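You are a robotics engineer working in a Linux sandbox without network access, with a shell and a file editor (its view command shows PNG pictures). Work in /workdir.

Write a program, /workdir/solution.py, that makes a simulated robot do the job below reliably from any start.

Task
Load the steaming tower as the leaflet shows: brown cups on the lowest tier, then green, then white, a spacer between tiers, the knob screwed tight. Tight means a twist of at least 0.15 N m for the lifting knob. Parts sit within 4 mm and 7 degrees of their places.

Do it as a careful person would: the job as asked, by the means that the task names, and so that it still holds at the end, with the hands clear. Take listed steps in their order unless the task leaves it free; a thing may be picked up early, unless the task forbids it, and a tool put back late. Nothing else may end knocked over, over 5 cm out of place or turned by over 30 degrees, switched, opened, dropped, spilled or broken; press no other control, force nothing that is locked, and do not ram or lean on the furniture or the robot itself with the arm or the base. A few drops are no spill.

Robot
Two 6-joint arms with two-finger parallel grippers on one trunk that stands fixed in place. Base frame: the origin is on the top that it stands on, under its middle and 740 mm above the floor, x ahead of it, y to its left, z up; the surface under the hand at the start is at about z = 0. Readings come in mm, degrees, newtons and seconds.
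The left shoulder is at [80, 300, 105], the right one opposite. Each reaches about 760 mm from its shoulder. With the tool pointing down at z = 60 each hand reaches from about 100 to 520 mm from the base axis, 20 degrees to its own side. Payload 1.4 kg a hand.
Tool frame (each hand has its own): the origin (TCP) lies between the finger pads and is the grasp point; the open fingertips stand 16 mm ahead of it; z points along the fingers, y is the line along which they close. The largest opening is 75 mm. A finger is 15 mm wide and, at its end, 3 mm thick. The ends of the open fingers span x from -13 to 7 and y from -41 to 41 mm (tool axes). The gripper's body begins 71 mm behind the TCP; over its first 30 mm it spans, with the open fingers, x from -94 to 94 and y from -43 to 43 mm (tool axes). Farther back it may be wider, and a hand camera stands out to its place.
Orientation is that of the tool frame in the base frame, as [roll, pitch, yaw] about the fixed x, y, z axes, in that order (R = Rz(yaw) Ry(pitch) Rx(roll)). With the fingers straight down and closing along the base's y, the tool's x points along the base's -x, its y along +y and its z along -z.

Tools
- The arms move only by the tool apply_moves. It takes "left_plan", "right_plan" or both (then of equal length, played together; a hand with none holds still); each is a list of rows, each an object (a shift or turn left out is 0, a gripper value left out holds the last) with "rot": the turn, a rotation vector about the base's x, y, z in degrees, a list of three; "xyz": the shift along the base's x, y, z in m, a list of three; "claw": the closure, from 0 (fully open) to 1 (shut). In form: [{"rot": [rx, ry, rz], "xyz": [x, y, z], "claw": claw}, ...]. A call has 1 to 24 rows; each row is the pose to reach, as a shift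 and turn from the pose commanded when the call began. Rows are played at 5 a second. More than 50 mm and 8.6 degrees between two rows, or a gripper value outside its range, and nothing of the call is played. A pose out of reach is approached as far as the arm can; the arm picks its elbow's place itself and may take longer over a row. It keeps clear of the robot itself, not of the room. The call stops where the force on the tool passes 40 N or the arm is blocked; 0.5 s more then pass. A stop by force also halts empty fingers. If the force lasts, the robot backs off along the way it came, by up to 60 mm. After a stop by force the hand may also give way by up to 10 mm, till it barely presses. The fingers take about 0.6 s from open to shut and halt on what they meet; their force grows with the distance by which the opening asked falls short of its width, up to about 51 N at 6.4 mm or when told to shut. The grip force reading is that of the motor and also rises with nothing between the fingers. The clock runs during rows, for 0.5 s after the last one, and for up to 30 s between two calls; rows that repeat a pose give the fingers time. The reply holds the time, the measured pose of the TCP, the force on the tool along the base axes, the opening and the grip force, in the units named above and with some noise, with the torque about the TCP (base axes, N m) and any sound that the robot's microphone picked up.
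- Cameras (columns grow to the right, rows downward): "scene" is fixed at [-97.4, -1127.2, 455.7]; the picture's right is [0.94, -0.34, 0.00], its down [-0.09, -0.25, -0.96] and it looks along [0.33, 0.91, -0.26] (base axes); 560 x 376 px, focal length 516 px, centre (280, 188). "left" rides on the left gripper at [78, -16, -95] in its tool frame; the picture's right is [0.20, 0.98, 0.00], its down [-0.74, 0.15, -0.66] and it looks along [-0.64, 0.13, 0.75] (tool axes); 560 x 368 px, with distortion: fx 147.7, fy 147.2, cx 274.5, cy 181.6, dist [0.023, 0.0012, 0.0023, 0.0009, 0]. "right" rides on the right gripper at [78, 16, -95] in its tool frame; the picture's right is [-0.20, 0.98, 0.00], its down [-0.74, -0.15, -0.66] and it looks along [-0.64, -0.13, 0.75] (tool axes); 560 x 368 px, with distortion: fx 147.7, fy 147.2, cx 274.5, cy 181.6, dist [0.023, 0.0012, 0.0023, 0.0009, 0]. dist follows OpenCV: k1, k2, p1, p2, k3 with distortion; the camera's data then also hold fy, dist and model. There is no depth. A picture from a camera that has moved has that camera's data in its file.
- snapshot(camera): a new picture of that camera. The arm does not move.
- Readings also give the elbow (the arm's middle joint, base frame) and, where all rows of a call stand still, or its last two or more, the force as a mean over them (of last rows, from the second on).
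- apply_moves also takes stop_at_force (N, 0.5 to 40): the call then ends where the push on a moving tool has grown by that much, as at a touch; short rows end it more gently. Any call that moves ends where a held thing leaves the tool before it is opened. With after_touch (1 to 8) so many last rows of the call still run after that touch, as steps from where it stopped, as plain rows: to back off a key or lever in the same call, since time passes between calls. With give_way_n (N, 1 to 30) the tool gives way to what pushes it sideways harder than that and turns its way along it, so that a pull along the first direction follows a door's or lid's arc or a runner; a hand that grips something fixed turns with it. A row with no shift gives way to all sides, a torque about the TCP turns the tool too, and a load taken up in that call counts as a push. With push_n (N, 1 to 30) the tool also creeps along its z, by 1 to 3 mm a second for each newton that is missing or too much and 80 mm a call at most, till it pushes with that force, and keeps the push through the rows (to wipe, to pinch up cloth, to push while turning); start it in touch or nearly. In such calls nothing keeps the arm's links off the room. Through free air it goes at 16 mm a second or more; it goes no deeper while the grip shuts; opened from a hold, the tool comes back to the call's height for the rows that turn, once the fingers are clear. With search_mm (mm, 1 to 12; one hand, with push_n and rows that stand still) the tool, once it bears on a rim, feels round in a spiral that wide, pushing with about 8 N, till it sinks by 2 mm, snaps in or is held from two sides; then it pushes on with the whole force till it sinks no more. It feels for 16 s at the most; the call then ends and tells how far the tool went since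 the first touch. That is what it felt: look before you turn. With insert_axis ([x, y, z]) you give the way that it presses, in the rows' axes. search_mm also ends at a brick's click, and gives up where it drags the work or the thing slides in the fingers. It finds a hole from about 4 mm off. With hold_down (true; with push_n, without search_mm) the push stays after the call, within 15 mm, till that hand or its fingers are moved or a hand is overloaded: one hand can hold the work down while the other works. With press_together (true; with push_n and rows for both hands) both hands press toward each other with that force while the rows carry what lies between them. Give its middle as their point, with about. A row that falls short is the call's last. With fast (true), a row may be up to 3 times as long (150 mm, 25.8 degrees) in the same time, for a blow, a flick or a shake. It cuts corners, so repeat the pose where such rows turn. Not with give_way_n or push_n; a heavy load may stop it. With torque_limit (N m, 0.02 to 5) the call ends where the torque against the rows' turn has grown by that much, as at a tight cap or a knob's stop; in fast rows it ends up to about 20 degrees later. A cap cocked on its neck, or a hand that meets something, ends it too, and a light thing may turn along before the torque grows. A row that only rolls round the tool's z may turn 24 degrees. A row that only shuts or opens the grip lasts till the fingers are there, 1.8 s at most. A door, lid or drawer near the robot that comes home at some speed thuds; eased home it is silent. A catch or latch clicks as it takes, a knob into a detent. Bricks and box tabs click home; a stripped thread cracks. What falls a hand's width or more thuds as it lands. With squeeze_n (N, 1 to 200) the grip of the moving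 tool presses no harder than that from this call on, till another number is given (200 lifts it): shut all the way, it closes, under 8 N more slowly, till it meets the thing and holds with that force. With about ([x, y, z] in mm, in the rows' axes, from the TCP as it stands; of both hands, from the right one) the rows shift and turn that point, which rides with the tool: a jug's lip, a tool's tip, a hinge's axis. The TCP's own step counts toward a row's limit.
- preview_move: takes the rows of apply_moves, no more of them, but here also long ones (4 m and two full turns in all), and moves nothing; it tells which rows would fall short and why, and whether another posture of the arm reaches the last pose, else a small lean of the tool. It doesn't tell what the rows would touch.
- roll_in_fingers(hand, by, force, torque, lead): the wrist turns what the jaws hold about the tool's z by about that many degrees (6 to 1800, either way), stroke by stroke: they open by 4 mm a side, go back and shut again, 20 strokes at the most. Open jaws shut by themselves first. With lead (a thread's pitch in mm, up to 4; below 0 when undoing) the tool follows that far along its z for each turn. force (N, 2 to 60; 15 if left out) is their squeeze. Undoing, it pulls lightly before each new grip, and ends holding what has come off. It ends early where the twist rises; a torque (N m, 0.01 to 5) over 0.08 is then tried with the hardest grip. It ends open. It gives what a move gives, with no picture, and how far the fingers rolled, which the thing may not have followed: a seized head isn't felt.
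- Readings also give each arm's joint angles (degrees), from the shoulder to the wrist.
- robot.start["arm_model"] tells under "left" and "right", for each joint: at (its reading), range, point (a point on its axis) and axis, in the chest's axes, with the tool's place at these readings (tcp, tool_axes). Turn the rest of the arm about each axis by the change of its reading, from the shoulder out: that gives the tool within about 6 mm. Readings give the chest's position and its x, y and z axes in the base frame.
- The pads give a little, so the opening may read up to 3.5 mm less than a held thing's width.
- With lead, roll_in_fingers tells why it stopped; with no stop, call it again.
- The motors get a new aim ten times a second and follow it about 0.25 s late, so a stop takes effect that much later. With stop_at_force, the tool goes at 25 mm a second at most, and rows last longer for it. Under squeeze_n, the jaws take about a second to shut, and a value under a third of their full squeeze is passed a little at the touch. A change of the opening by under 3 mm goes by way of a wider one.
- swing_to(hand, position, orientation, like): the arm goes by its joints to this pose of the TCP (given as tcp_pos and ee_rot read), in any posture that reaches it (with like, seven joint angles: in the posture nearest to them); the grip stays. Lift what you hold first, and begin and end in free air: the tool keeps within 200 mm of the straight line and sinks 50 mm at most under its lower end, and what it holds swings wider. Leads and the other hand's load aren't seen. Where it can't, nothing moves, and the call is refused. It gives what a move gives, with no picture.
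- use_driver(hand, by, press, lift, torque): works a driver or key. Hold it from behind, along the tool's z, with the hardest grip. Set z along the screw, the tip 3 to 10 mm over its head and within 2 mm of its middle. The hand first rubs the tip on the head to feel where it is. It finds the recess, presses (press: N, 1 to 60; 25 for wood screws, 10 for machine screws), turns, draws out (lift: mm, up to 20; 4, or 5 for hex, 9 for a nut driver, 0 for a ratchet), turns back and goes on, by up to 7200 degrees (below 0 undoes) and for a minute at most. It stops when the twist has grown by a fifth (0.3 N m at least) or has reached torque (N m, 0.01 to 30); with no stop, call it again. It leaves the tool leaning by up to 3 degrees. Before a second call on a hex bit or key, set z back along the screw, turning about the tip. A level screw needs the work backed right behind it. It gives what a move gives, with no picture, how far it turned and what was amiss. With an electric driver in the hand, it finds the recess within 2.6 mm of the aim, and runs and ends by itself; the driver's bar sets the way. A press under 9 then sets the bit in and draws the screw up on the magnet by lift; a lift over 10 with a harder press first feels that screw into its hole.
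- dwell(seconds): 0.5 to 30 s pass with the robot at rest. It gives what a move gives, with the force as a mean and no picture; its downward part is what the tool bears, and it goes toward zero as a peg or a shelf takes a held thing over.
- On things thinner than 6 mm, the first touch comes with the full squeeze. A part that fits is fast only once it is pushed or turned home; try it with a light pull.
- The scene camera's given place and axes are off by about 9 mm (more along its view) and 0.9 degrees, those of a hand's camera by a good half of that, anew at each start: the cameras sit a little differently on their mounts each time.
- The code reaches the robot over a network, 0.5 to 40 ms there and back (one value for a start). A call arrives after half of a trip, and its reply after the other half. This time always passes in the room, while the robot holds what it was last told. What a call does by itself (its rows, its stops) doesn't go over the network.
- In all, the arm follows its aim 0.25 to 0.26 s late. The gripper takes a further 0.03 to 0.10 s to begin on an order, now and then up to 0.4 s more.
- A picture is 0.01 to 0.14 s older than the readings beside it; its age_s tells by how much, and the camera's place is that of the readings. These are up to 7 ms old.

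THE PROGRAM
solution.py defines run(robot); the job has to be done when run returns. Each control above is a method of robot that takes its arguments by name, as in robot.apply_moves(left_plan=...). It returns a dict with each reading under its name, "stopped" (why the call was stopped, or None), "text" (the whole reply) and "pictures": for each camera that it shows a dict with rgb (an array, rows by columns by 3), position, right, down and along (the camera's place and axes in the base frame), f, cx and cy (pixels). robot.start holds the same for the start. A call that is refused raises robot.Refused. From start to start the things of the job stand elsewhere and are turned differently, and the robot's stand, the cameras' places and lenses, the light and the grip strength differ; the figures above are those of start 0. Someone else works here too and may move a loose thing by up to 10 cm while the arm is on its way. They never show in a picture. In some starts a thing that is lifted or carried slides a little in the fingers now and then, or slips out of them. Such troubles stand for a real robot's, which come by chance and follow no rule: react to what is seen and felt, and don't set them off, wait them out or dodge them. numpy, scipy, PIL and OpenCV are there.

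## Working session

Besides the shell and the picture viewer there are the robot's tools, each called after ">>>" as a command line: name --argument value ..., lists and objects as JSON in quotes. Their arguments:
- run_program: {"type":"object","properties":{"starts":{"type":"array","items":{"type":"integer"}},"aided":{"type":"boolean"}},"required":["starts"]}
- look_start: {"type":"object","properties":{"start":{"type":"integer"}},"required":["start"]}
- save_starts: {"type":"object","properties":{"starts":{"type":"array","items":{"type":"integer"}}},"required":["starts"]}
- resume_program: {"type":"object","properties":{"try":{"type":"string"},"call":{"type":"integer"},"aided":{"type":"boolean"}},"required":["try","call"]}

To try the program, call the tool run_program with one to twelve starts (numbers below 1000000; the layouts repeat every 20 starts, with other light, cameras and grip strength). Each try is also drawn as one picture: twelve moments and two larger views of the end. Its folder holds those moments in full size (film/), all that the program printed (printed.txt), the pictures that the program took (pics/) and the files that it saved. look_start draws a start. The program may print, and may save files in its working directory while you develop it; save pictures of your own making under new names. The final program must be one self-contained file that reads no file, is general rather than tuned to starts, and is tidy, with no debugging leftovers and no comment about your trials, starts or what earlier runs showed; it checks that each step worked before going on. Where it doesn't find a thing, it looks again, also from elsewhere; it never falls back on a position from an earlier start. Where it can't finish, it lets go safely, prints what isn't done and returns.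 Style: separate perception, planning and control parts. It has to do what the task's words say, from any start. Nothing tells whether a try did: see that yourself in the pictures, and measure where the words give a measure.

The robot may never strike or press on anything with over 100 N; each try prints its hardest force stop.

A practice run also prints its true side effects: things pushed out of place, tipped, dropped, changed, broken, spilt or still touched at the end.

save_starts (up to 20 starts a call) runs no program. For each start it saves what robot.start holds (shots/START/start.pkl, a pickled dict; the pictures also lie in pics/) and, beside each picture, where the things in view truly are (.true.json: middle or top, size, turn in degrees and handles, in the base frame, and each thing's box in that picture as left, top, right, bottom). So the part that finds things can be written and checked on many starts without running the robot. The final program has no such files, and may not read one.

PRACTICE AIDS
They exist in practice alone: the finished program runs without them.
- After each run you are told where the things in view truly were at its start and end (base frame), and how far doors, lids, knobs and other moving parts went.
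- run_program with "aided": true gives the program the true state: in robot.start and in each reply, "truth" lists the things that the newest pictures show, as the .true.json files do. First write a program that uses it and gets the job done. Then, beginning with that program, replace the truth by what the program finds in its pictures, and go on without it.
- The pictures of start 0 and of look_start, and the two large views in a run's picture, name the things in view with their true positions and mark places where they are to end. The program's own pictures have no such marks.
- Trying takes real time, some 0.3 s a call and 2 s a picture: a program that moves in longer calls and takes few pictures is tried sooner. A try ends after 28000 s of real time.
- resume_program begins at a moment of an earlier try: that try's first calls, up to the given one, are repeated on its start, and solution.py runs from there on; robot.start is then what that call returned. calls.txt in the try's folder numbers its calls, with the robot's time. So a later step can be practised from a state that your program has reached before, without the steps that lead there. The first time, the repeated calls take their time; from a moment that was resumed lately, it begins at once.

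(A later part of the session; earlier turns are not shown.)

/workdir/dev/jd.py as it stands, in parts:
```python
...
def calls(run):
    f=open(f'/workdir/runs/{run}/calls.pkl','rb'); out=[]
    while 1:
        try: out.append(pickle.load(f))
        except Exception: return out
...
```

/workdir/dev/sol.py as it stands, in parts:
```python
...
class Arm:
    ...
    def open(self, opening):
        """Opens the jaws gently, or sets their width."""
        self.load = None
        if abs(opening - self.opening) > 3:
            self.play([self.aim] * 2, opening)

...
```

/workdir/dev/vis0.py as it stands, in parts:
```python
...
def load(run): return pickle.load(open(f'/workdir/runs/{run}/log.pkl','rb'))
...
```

```bash
cd /workdir; cat dev/wrap.py dev/devsol.py dev/build.py dev/ed.py dev/ex1.py dev/lk.py; cat solution.py; ls dev runs
```

```text
"""Dev only: logs calls, pictures and the program's state."""
import pickle,time,copy,functools,traceback,numpy as np,cv2,sol
from sol import *
np.set_printoptions(precision=1,suppress=True,linewidth=220)
class Proxy:
    def __init__(s,r): s.r=r; s.start=r.start; s.Refused=r.Refused; s.n=0; s.f=open('calls.pkl','wb'); s.truth=r.start.get('truth'); s.t=0; pickle.dump(('start',{},dict(r.start)),s.f)
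    def __getattr__(s,name):
        def call(**kw):
            r=getattr(s.r,name)(**kw); s.n+=1; s.t=r.get('time_s',s.t)
            if name=='snapshot': s.truth=r.get('truth')
            pickle.dump((name,kw,dict(r)),s.f); s.f.flush()
            for l in r['text'].split('\n'):
                if 'sound' in l.lower() or 'heard' in l.lower(): say('SOUND',l)
            return r
        return call
P=None;LOG=None;JOB=None
def say(*a): print('[%d %.0f]'%(P.n,P.t),*a,file=LOG,flush=True)
def v6(T): return np.r_[T[:3,3],Rotation.from_matrix(T[:3,:3]).as_rotvec(degrees=True)]
def hook(o,name,after=None,before=None):
    f=getattr(o,name,None)
    if f is None: return
    def g(*a,**k):
        b=before(*a,**k) if before else None
        try: r=f(*a,**k)
        except Hitch as e:
            if not hasattr(e,'said'): say('HITCH in',name,e); e.said=1
            raise
        if after: after(r,b,*a,**k)
        return r
    setattr(o,name,g)
def freeze(job):
    j=copy.copy(job); j.arms={h:copy.copy(a) for h,a in job.arms.items()}
    for a in j.arms.values(): a.robot=None; a.reply={k:v for k,v in a.reply.items() if k!='pictures'}
    j.active=job.active and j.arms[job.active.hand]; j.world=copy.copy(job.world); j.world.room=None; j.robot=None
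    return j
def install(robot,log='log.txt'):
    global P,LOG
    P=robot if type(robot).__name__=='Replay' else Proxy(robot); LOG=open(log,'w'); looks=open('looks.pkl','wb')
    def looked(v,b,job,arm):
        tag=[f.name for f in traceback.extract_stack() if f.filename.endswith('sol.py')][2:]
        pickle.dump(dict(n=P.n,shot=arm.last_shot,tag='/'.join(tag),job=freeze(job),truth=P.truth),looks); looks.flush()
    hook(Arm,'shoot',lambda r,b,a:setattr(a,'last_shot',r)); hook(Job,'look',looked)
    def surveyed(r,b,job):
        room=copy.copy(job.world.room); room.cells=room.unknown=None; room.distance=room.distance.astype(np.float32); pickle.dump(room,open('room.pkl','wb')); say('tower',v6(job.world.tower.pose),{k:len(job.world.loose(k)) for k in World.COUNT})
    hook(Job,'survey',surveyed)
    hook(Planner,'choose',lambda m,b,p:say('PLAN',p.kind,m.hand,'cost %.0f'%m.cost,m.part and m.part.pose[:2,3],m.hold is not None and 'tilt %d'%round(np.arcsin(-m.hold[0,2])/DEG),'seat',None if m.seat is None else m.seat[:3,3],'spot',None if m.spot is None else m.spot[:2,3]))
    hook(Arm,'glide',lambda r,b,a,pose,*x,**k:say('  glide z%.1f'%pose[2,3],'miss',r[:3],r[3:]/DEG,'F',np.array(a.reply.get(a.hand+'_mean force',0)),'w',a.opening))
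    hook(Arm,'close',lambda r,b,a,*x:say('  closed',a.opening,a.reply[a.hand+'_grasp_force']))
    hook(Job,'check_load',lambda r,b,j,a:say('  hold',a.load.pose[:3,3],'d',(a.load.pose-b)[:3,3],v6(a.load.pose@inverse(b))[3:],'w',a.opening),lambda j,a:a.load.pose.copy())
    hook(Tower,'track',lambda r,b,t,*x,**k:say('  track',r,np.r_[(t.pose-b)[:2,3],wrap(yaw_of(t.pose)-yaw_of(b))/DEG]),lambda t,*x,**k:t.pose.copy())
    for n in ('travel','pick','place','bring','confirm','screw','set_down'): hook(Job,n)
    return P
import sys, traceback; sys.path.insert(0,'/workdir/dev')
import wrap, sol
def run(robot):
    try: sol.run(wrap.install(robot))
    except Exception as e:
        wrap.LOG.write(traceback.format_exc()); wrap.LOG.flush(); raise SystemExit('crash: %r'%e)
import glob,sys
def text(): return ''.join(open(f).read() for f in sorted(glob.glob('/workdir/src/*.py'))).rstrip()+'\n'
if __name__=='__main__':
    open('/workdir/dev/sol.py','w').write(text())
    if len(sys.argv)>1: open('/workdir/solution.py','w').write(text())
def sub(f,*pairs):
    f='/workdir/src/'+f if not f.startswith('/') else f; s=open(f).read()
    for a,b in zip(pairs[::2],pairs[1::2]):
        assert s.count(a)==1,(s.count(a),a); s=s.replace(a,b)
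    open(f,'w').write(s)
def cut(f,a,b,new=''):
    f='/workdir/src/'+f if not f.startswith('/') else f; s=open(f).read(); i=s.index(a); j=s.index(b,i+1) if b else len(s)
    open(f,'w').write(s[:i]+new+s[j:])
import traceback,os
from sol import *
import wrap as W
from wrap import say,v6
def run(robot):
    robot=W.install(robot)
    try: go(robot)
    except Exception: W.LOG.write(traceback.format_exc()); W.LOG.flush()
def tr(): return [(x['name'][:5],x['centre'],x['yaw']) for x in W.P.truth or [] if x['centre'][2]>30]
def go(robot):
    job=Job(robot); job.survey(); tower=job.world.tower
    kind='knob'; seat=shift(z=99.7+28)
    tower.seats=lambda k:[seat]
    move=Planner(job.world,job.models,kind).choose(); arm=job.arms[move.hand]; del tower.seats
    builtin=os.getcwd().endswith('45')
    if builtin: move.hold=pinch(kind,0)@turn(Z,yaw_of(inverse(pinch(kind,0))@move.hold))
    job.pick(arm,move.part,move.hold); load=arm.load
    seat=job.bring(arm,[move.seat]); hc=contact_height(kind,seat)
    tower.track(job.check_load(arm),widely=False); say(tr())
    def text(): return [l for l in arm.reply['text'].split('\n') if ': [' not in l and '_' not in l.split(':')[0]]
    def rep(t):
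        r=arm.reply; h=arm.hand; tx=text(); job.look(arm); p=inverse(tower.pose)@arm.tool@load.pose
        say('>',t,p[:3,3]-[0,0,28],'yaw %.0f'%(yaw_of(p)/DEG),'w',arm.opening,'lag6 %.1f'%((arm.aim-arm.joints)[5]/DEG),'F',np.array(r.get(h+'_mean force',r[h+'_wrist_force'])),'T',r[h+'_torque'][2],tr(),tx)
    out=tower.pose[:2,3]-shoulder(arm.hand)[:2]
    def at(z,yaw): return upright(tower.pose[:2,3],19.3+z+28)@turn(Z,yaw)@inverse(load.pose)
    y0=-stance_of(arm.hand,at(112,0))[3]; ys=y0+np.arange(110,-111,-5)*DEG
    J=reach(arm.model,at(113,ys)); ok=Space(job.world).spare(arm.model,J,40)>-5; ys=ys[ok]; say('range',(ys[[0,-1]]-y0)/DEG,len(ys))
    n=(len(ys)-1)//9*9+1 if len(ys)>9 else len(ys); ys=ys[(len(ys)-n)//2:][:n]
    if builtin: ys=ys[n//2:]
    true=at(112.7,ys[0]); job.travel(arm,raised(true,17),wary=False)
    pts=[(0,0,0),*(1.2*compass(4)),*(2.4*compass(6))]
    for k,p in enumerate(pts+pts[:1]):
        goal=shift(*p)@true; hover=arm.model.tool(nodded(reach(arm.model,goal[None],3*DEG)[0],6))
        arm.settle(hover,0.8,tries=5,lean=5*DEG)
        arm.nod(-8-arm.miss(goal)[2],free=False); rep('peck')
        if k==len(pts) or (k>len(pts) and arm.miss(goal)[2]<-2): break
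        if arm.miss(goal)[2]<-2 and not builtin: break
        arm.nod(7-arm.miss(goal)[2],free=False)
    arm.nod(-8,free=False); rep('push')
    if arm.miss(goal)[2]>-2:
        arm.read(robot.apply_moves(**{arm.hand+'_plan':[{}]*2},push_n=5,search_mm=4,insert_axis=[0,0,-1])); rep('search'); arm.swing(arm.joints)
    if builtin:
        for k in range(5):
            arm.read(robot.roll_in_fingers(hand=arm.hand,by=360,force=20,torque=0.25,lead=2)); t=arm.reply['text']; rep('roll')
            if 'thud' in t or arm.reply['stopped']: break
        return
    for k in range(14):
        z=(inverse(tower.pose)@arm.tool@load.pose)[2,3]-28
        if k: z=z0
        z0=z
        try: arm.follow(reach(arm.model,at(z-3,ys[1:]),3*DEG),free=False,torque_limit=0.3)
        except Hitch as e: rep('STOP'); arm.swing(arm.joints)
        rep('stroke')
        z0=min((inverse(tower.pose)@arm.tool@load.pose)[2,3]-28,z0)
        arm.open(44); tower.track(job.look(arm),widely=False)
        now=y0+stance_of(arm.hand,arm.tool)[3]
        arm.follow(reach(arm.model,at(z0,np.r_[ys[ys>now][::-1],ys[0]]),3*DEG)); arm.settle(at(z0,ys[0]),1.2); arm.close(20); say('   z',z0,(inverse(tower.pose)@arm.tool@load.pose)[:3,3]-[0,0,28])
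        if arm.opening<20: return
import pickle,sys,numpy as np,cv2
from sol import *
from vis0 import mont
np.set_printoptions(precision=2,suppress=True,linewidth=220)
def looks(run):
    f=open(f'/workdir/runs/{run}/looks.pkl','rb'); out=[]
    while 1:
        try: out.append(pickle.load(f))
        except Exception as e: return out
def sheet(ims,cols,fn,scale=1):
    ims=[cv2.resize(i,None,fx=scale,fy=scale,interpolation=cv2.INTER_CUBIC) for i in ims]
    while len(ims)%cols: ims.append(ims[0]*0)
    cv2.imwrite('/workdir/v/'+fn,np.vstack([np.hstack(ims[k:k+cols]) for k in range(0,len(ims),cols)])[...,::-1])
def lab(im,t):
    im=np.ascontiguousarray(im).copy(); cv2.putText(im,str(t),(4,14),0,0.45,(255,255,0)); return im
def zoom(v,T,size=70,n=280,gain=150,gamma=1.0):
    c=v.camera[:3,3]; z=(T-c)/norm(T-c); x=np.cross(z,[0,0,1]); x/=norm(x); y=np.cross(z,x)
    g=np.linspace(-size/2,size/2,n); rgb,seen=v.sample(np.eye(4),T+g[None,:,None]*x+g[:,None,None]*y,cv2.INTER_CUBIC)
    im=np.ascontiguousarray(np.clip(np.maximum(rgb,0)**gamma*gain,0,255).astype(np.uint8))
    def px(P):
        r=P-c; r=r/(r@z)[...,None]*norm(T-c); return (np.stack([r@x,r@y],-1)/size+.5)*(n-1)
    return im,px
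def dots(im,P,c=(255,0,0)):
    for p in np.reshape(P,(-1,2)): cv2.circle(im,tuple((p*16).astype(int)),12,c,-1,cv2.LINE_AA,4)
if __name__=='__main__':
    L={l['n']:l for l in looks(sys.argv[1])}
    sheet([lab(L[int(n)]['shot'].rgb,n) for n in sys.argv[2:]],min(3,len(sys.argv)-2),'lk.png')
import sys; sys.path.insert(0,'/workdir/dev')
from ex1 import run
dev:
__pycache__
avg.npy
build.py
cal0.py
cal1.py
cal2.py
cal3.py
cams.py
col.py
devsol.py
discs.pkl
dv.py
ed.py
ex1.py
fing.py
fing0.py
fit0.py
hands.pkl
jd.py
jd2.py
jd3.py
jd4.py
jd5.py
k1.py
k2.py
kin0.py
lib0.py
lk.py
mont.py
ov.py
s1.py
sol.py
t1.pkl
t1.py
t10.py
t11.py
t2.pkl
t2.py
t3.pkl
t3.py
t4.pkl
t4.py
t5.py
t6.py
t7.py
t8.py
t9.pkl
t9.py
v1.py
v2.py
vis0.py
wrap.py

runs:
002_start0
003_start11
003_start13
003_start19
004_start1
004_start2
005_start1
006_start20
006_start22
006_start24
006_start26
006_start27
006_start28
006_start31
006_start34
006_start36
006_start38
007_start41
007_start42
007_start43
008_start41
008_start43
009_start43
010_start43
010_start44
010_start45
011_start44
011_start45
011_start65
012_start44
012_start45
012_start65
```

View /workdir/start0/pics/000_scene.png

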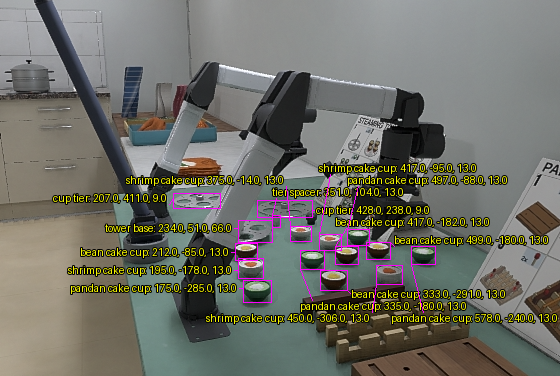

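```bash
cd /workdir; ls runs/012_start44 runs/012_start44/film runs/007_start41; cat runs/012_start44/log.txt | cut -c1-260 | head -80; cat runs/007_start41/log.txt | cut -c1-200 | head -60
```

```text
runs/007_start41:
calls.txt
film
film.png
log.txt
looks.pkl
pics
printed.txt
room.pkl
solution.py

runs/012_start44:
calls.pkl
calls.txt
film
film.png
log.txt
looks.pkl
pics
printed.txt
room.pkl
solution.py

runs/012_start44/film:
00_0s.png
01_20s.png
02_43s.png
03_61s.png
04_83s.png
05_111s.png
06_136s.png
07_162s.png
08_202s.png
09_247s.png
10_291s.png
11_335s.png
[58 83] tower [331.2 -52.1  19.3   0.    0.   -2.9] {'brown cup': 4, 'green cup': 4, 'white cup': 4, 'spacer': 2, 'tier': 2, 'knob': 1, 'base': 0}
[58 83] PLAN knob right cost 4 [488.8 -86.1] tilt 25 seat [  0.    0.  127.7] spot None
[61 103]   track 0 [0. 0. 0.]
[63 105]   track 0 [0. 0. 0.]
[64 106]   glide z41.8 miss [1.5 0.6 2.1] [ 0.2 -0.1  0.3] F [0.4 0.6 1.7] w 48.1
[65 108]   glide z25.8 miss [0.5 0.4 1.3] [0.5 0.1 0.1] F [-0.2 -0.1  1.2] w 48.1
[66 109]   glide z25.8 miss [0.5 0.  0.7] [0.4 0.2 0.2] F [-1.1 -0.3  1.1] w 48.1
[68 111]   closed 28.5 26.4
[69 113]   glide z71.3 miss [-1.1 -1.  -4.9] [-0.3  0.7  0.2] F [-0.2  0.2 -2. ] w 28.5
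[70 113]   hold [-3.8  0.3 -0.1] d [-0.   0.3  0. ] [ 0. -0.  0.] w 28.5
[72 116]   hold [-3.8  0.3 -0. ] d [-0.1  0.   0. ] [ 0. -0.  0.] w 28.5
[72 116]   track 26 [ 0.7 -0.5 -0.2]
[73 118]   glide z164.3 miss [-0.3  0.8  0.5] [ 0.1  0.3 -0.1] F [2.4 2.4 1.4] w 28.5
[74 118]   hold [-3.7  0.3 -0.1] d [ 0.1  0.  -0. ] [ 0. -0.  0.] w 28.5
[74 118]   track 26 [-0.2  0.2 -0. ]
[74 118] [('tower', [331.0, -53.0, 66.0], -93.0)]
[74 118] range [ 75. -80.] 32
[76 123]   glide z164.5 miss [-0.6 -0.  -2.2] [-0.9  0.3 -0.2] F [2.9 2.1 1.5] w 28.5
[77 124]   glide z164.5 miss [ 0.8 -0.6 -1.1] [-0.7 -0.3  0.4] F [2.3 1.3 1.1] w 28.5
[78 125]   glide z164.5 miss [ 0.8 -0.5 -1. ] [-0.7 -0.2  0.3] F [ 0.8  0.4 -0.5] w 28.5
[79 126]   glide z164.5 miss [ 0.8 -0.6 -0.9] [-0.7 -0.2  0.3] F [1.3 0.8 0.4] w 28.5
[80 128]   glide z164.5 miss [ 0.1  0.2 -0.8] [-0.7 -0.2  0.5] F [ 0.8  0.2 -0.6] w 28.5
[82 129] > peck [  0.1  -0.3 106.3] yaw 96 w 28.5 lag6 0.1 F [-1.1 -0.9  1.4] T 0.0 [('tower', [331.0, -52.0, 66.0], -93.0)] []
[84 130] > push [ -0.1  -0.2 106. ] yaw 96 w 28.5 lag6 0.1 F [-2.1 -1.8  3.6] T -0.01 [('tower', [331.0, -52.0, 66.0], -93.0)] []
[86 136] > stroke [  0.7   0.8 106.2] yaw -39 w 28.5 lag6 1.4 F [-1.2 -2.2  0.1] T 0.06 [('tower', [332.0, -51.0, 67.0], -96.0)] []
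[88 137]   track 34 [ 2.3  1.3 -2.7]
[90 144]   glide z151.6 miss [-1.   0.7 -0.6] [ 0.2 -0.1  0. ] F [ 0.4  1.  -0.4] w 43.8
[91 145]   glide z151.6 miss [ 1.1 -1.4 -0.4] [ 0.2 -0.1 -0.1] F [0.5 0.7 0.1] w 43.8
[92 146]   glide z151.6 miss [-0.5  0.4 -0.2] [0.7 0.3 0.1] F [ 0.5  0.8 -0.5] w 43.8
[93 149]   closed 28.6 17.3
[93 149]    z 105.97085377531229 [ -1.3   0.7 106.2]
[95 154] > stroke [  1.3  -1.5 105.7] yaw -36 w 28.5 lag6 1.5 F [-1.3 -2.4  0.1] T 0.09 [('tower', [333.0, -52.0, 66.0], -97.0)] []
[97 155]   track 33 [ 0.7 -1.  -0.7]
[99 162]   closed 29.0 17.3
[99 162]    z 105.650344147749 [ -1.3   1.4 106.7]
[101 168] > stroke [  0.6   0.1 106.4] yaw -35 w 29.0 lag6 1.3 F [-1.4 -2.5  0. ] T 0.08 [('tower', [333.0, -52.0, 66.0], -97.0)] []
[103 169]   track 33 [ 0.6  0.3 -0.5]
[105 176]   closed 28.8 16.3
[105 176]    z 105.650344147749 [ -0.6  -0.1 105.6]
[107 182] > stroke [  0.9   0.7 105.5] yaw -35 w 28.8 lag6 1.3 F [-1.  -2.4 -0.1] T 0.09 [('tower', [335.0, -51.0, 66.0], -99.0)] []
[109 183]   track 33 [ 1.2  1.2 -1.5]
[111 190]   closed 29.0 16.2
[111 190]    z 105.45275232800498 [ -1.2   0.7 105.8]
[113 196] > stroke [  0.8  -0.5 105.6] yaw -33 w 29.0 lag6 1.6 F [-1.8 -2.4 -0.1] T 0.06 [('tower', [335.0, -50.0, 66.0], -99.0)] []
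[115 197]   track 33 [ 0.5 -0.2 -0.5]
[117 203]   glide z151.1 miss [-0.3  1.   0.8] [ 0.2 -0.3 -0.4] F [-1.5 -0.7 -1.3] w 43.9
[118 205]   closed 28.8 16.6
[118 205]    z 105.45275232800498 [ -1.4   0.9 106.5]
[120 211] > stroke [  0.1   0.8 105.8] yaw -33 w 28.8 lag6 1.4 F [-1.7 -2.2  0.6] T 0.11 [('tower', [336.0, -50.0, 66.0], -100.0)] []
[122 212]   track 33 [ 1.   0.7 -0.8]
[124 219]   closed 28.8 16.4
[124 219]    z 105.45275232800498 [ -1.1   0.9 106. ]
[126 225] > stroke [  0.5  -0.1 105.5] yaw -32 w 28.8 lag6 1.3 F [-1.5 -2.8  0.2] T 0.07 [('tower', [337.0, -50.0, 66.0], -100.0)] []
[128 226]   track 32 [ 0.5  0.1 -0.2]
[130 232]   glide z151.1 miss [-1.1 -0.8  0.1] [-0.2  0.2 -0. ] F [-0.4 -0.  -1.1] w 43.8
[131 233]   glide z151.1 miss [-0.8 -0.5 -0.1] [-0.1  0.1 -0. ] F [-0.4  0.6 -0.8] w 43.8
[132 235]   closed 29.2 16.9
[132 235]    z 105.45275232800498 [ -0.8  -0.7 105.5]
[134 241] > stroke [ -0.2   0.6 104.8] yaw -32 w 29.2 lag6 1.4 F [-2.1 -2.1  0.2] T 0.09 [('tower', [337.0, -50.0, 66.0], -101.0)] []
[136 242]   track 33 [ 0.7  0.2 -0.9]
[138 249]   closed 29.2 16.0
[138 249]    z 104.7787016115984 [ -0.2  -0.5 104. ]
[140 255] > stroke [  1.    0.5 104.1] yaw -31 w 29.2 lag6 1.6 F [-1.3 -2.4  0.2] T 0.04 [('tower', [339.0, -49.0, 67.0], -103.0)] []
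[142 256]   track 33 [ 2.   0.6 -2. ]
[144 263]   closed 28.9 17.5
[144 263]    z 104.13580827070038 [ -0.9   0.2 104.1]
[146 269] > stroke [  1.   -0.2 104. ] yaw -29 w 28.9 lag6 1.3 F [-1.2 -2.6 -0. ] T 0.06 [('tower', [340.0, -49.0, 66.0], -104.0)] []
[148 270]   track 33 [ 1.4 -0.2 -1.4]
[150 276]   glide z149.6 miss [-1.3  0.   0.8] [-0.1  0.4  0.2] F [-1.7 -0.8 -1.4] w 43.8
[151 277]   glide z149.6 miss [-1.  -0.1 -0.5] [-0.4  0.5  0.1] F [-2.5 -1.6 -1.2] w 43.8
[152 280]   closed 29.2 16.5
[152 280]    z 103.99356634678003 [ -0.4   0.4 103.1]
[154 285] > stroke [  1.6   0.4 103.5] yaw -28 w 29.2 lag6 1.2 F [-1.4 -2.7 -0.3] T 0.1 [('tower', [343.0, -49.0, 67.0], -106.0)] []
[156 286]   track 34 [ 2.5  0.9 -2.2]
[158 294]   closed 28.4 16.0
[158 294]    z 103.5361112373281 [ -0.7  -0.1 103.6]
[160 299] > stroke [  0.5  -0.6 103.3] yaw -25 w 28.4 lag6 1.6 F [-1.7 -2.6  0.1] T 0.09 [('tower', [344.0, -49.0, 66.0], -108.0)] []
[162 300]   track 33 [ 0.9 -0.3 -1.6]
[164 307]   closed 28.7 16.0
[164 307]    z 103.32733795766305 [ -1.2   0.2 103. ]
```

```bash
cd /workdir; sed -n '1,8p;56,64p' runs/012_start44/calls.txt | cut -c1-200; cd dev; python - <<'E'
import pickle
f=open('/workdir/runs/012_start44/calls.pkl','rb'); C=[]
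while 1:
    try: C.append(pickle.load(f))
    except Exception: break
print(C[86][0], C[86][2]['text']); print([k for k in C[86][2]])
print(C[74][2].get('truth')[:3])
import glob
for r in sorted(glob.glob('/workdir/runs/01*/calls.pkl')):
    f=open(r,'rb'); S=set()
    while 1:
        try: c=pickle.load(f)
        except Exception: break
        if c[2].get('stopped'): S.add(c[2]['stopped'][:230])
    print(r,list(S)[:3])
E
df -h /workdir | tail -1; du -sh /workdir/runs
```

```text
1 0.9 s swing_to
2 1.7 s swing_to
3 6.8 s apply_moves
4 6.9 s snapshot
5 9.2 s apply_moves
6 9.2 s snapshot
7 11.5 s apply_moves
8 11.6 s snapshot
56 80.6 s snapshot
57 83.2 s apply_moves
58 83.2 s snapshot
59 98.8 s apply_moves
60 103.1 s apply_moves
61 103.1 s snapshot
62 104.7 s apply_moves
63 104.8 s snapshot
64 106.5 s apply_moves
snapshot taken
['stopped', 'text', 'taken', 'truth', 'pictures']
[{'name': 'tower base', 'centre': [331.0, -53.0, 66.0], 'size': [164.0, 164.0, 132.0], 'yaw': -93.0, 'tilt': 0, 'foot_top_z': [0.0, 132.0]}, {'name': 'bean cake cup', 'centre': [335.0, -367.0, 13.0], 'size': [52.0, 52.0, 26.0], 'yaw': 145.0, 'tilt': 0, 'foot_top_z': [0.0, 26.0]}, {'name': 'bean cake cup', 'centre': [143.0, -109.0, 13.0], 'size': [52.0, 52.0, 26.0], 'yaw': -54.0, 'tilt': 0, 'foot_top_z': [0.0, 26.0]}]
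/workdir/runs/010_start43/calls.pkl ['stopped in row 2 (left hand): it sank and bears again, or is held from two sides; the commanded pose is now the measured one']
/workdir/runs/010_start44/calls.pkl []
/workdir/runs/010_start45/calls.pkl ['stopped in row 2 (left hand): it sank and bears again, or is held from two sides; the commanded pose is now the measured one']
/workdir/runs/011_start44/calls.pkl []
/workdir/runs/011_start45/calls.pkl []
/workdir/runs/011_start65/calls.pkl []
/workdir/runs/012_start44/calls.pkl []
/workdir/runs/012_start45/calls.pkl ['the arm has no room for the strokes']
/workdir/runs/012_start65/calls.pkl []
/dev/vda        252G  3.2G   78G   4% /
1.6G	/workdir/runs
```

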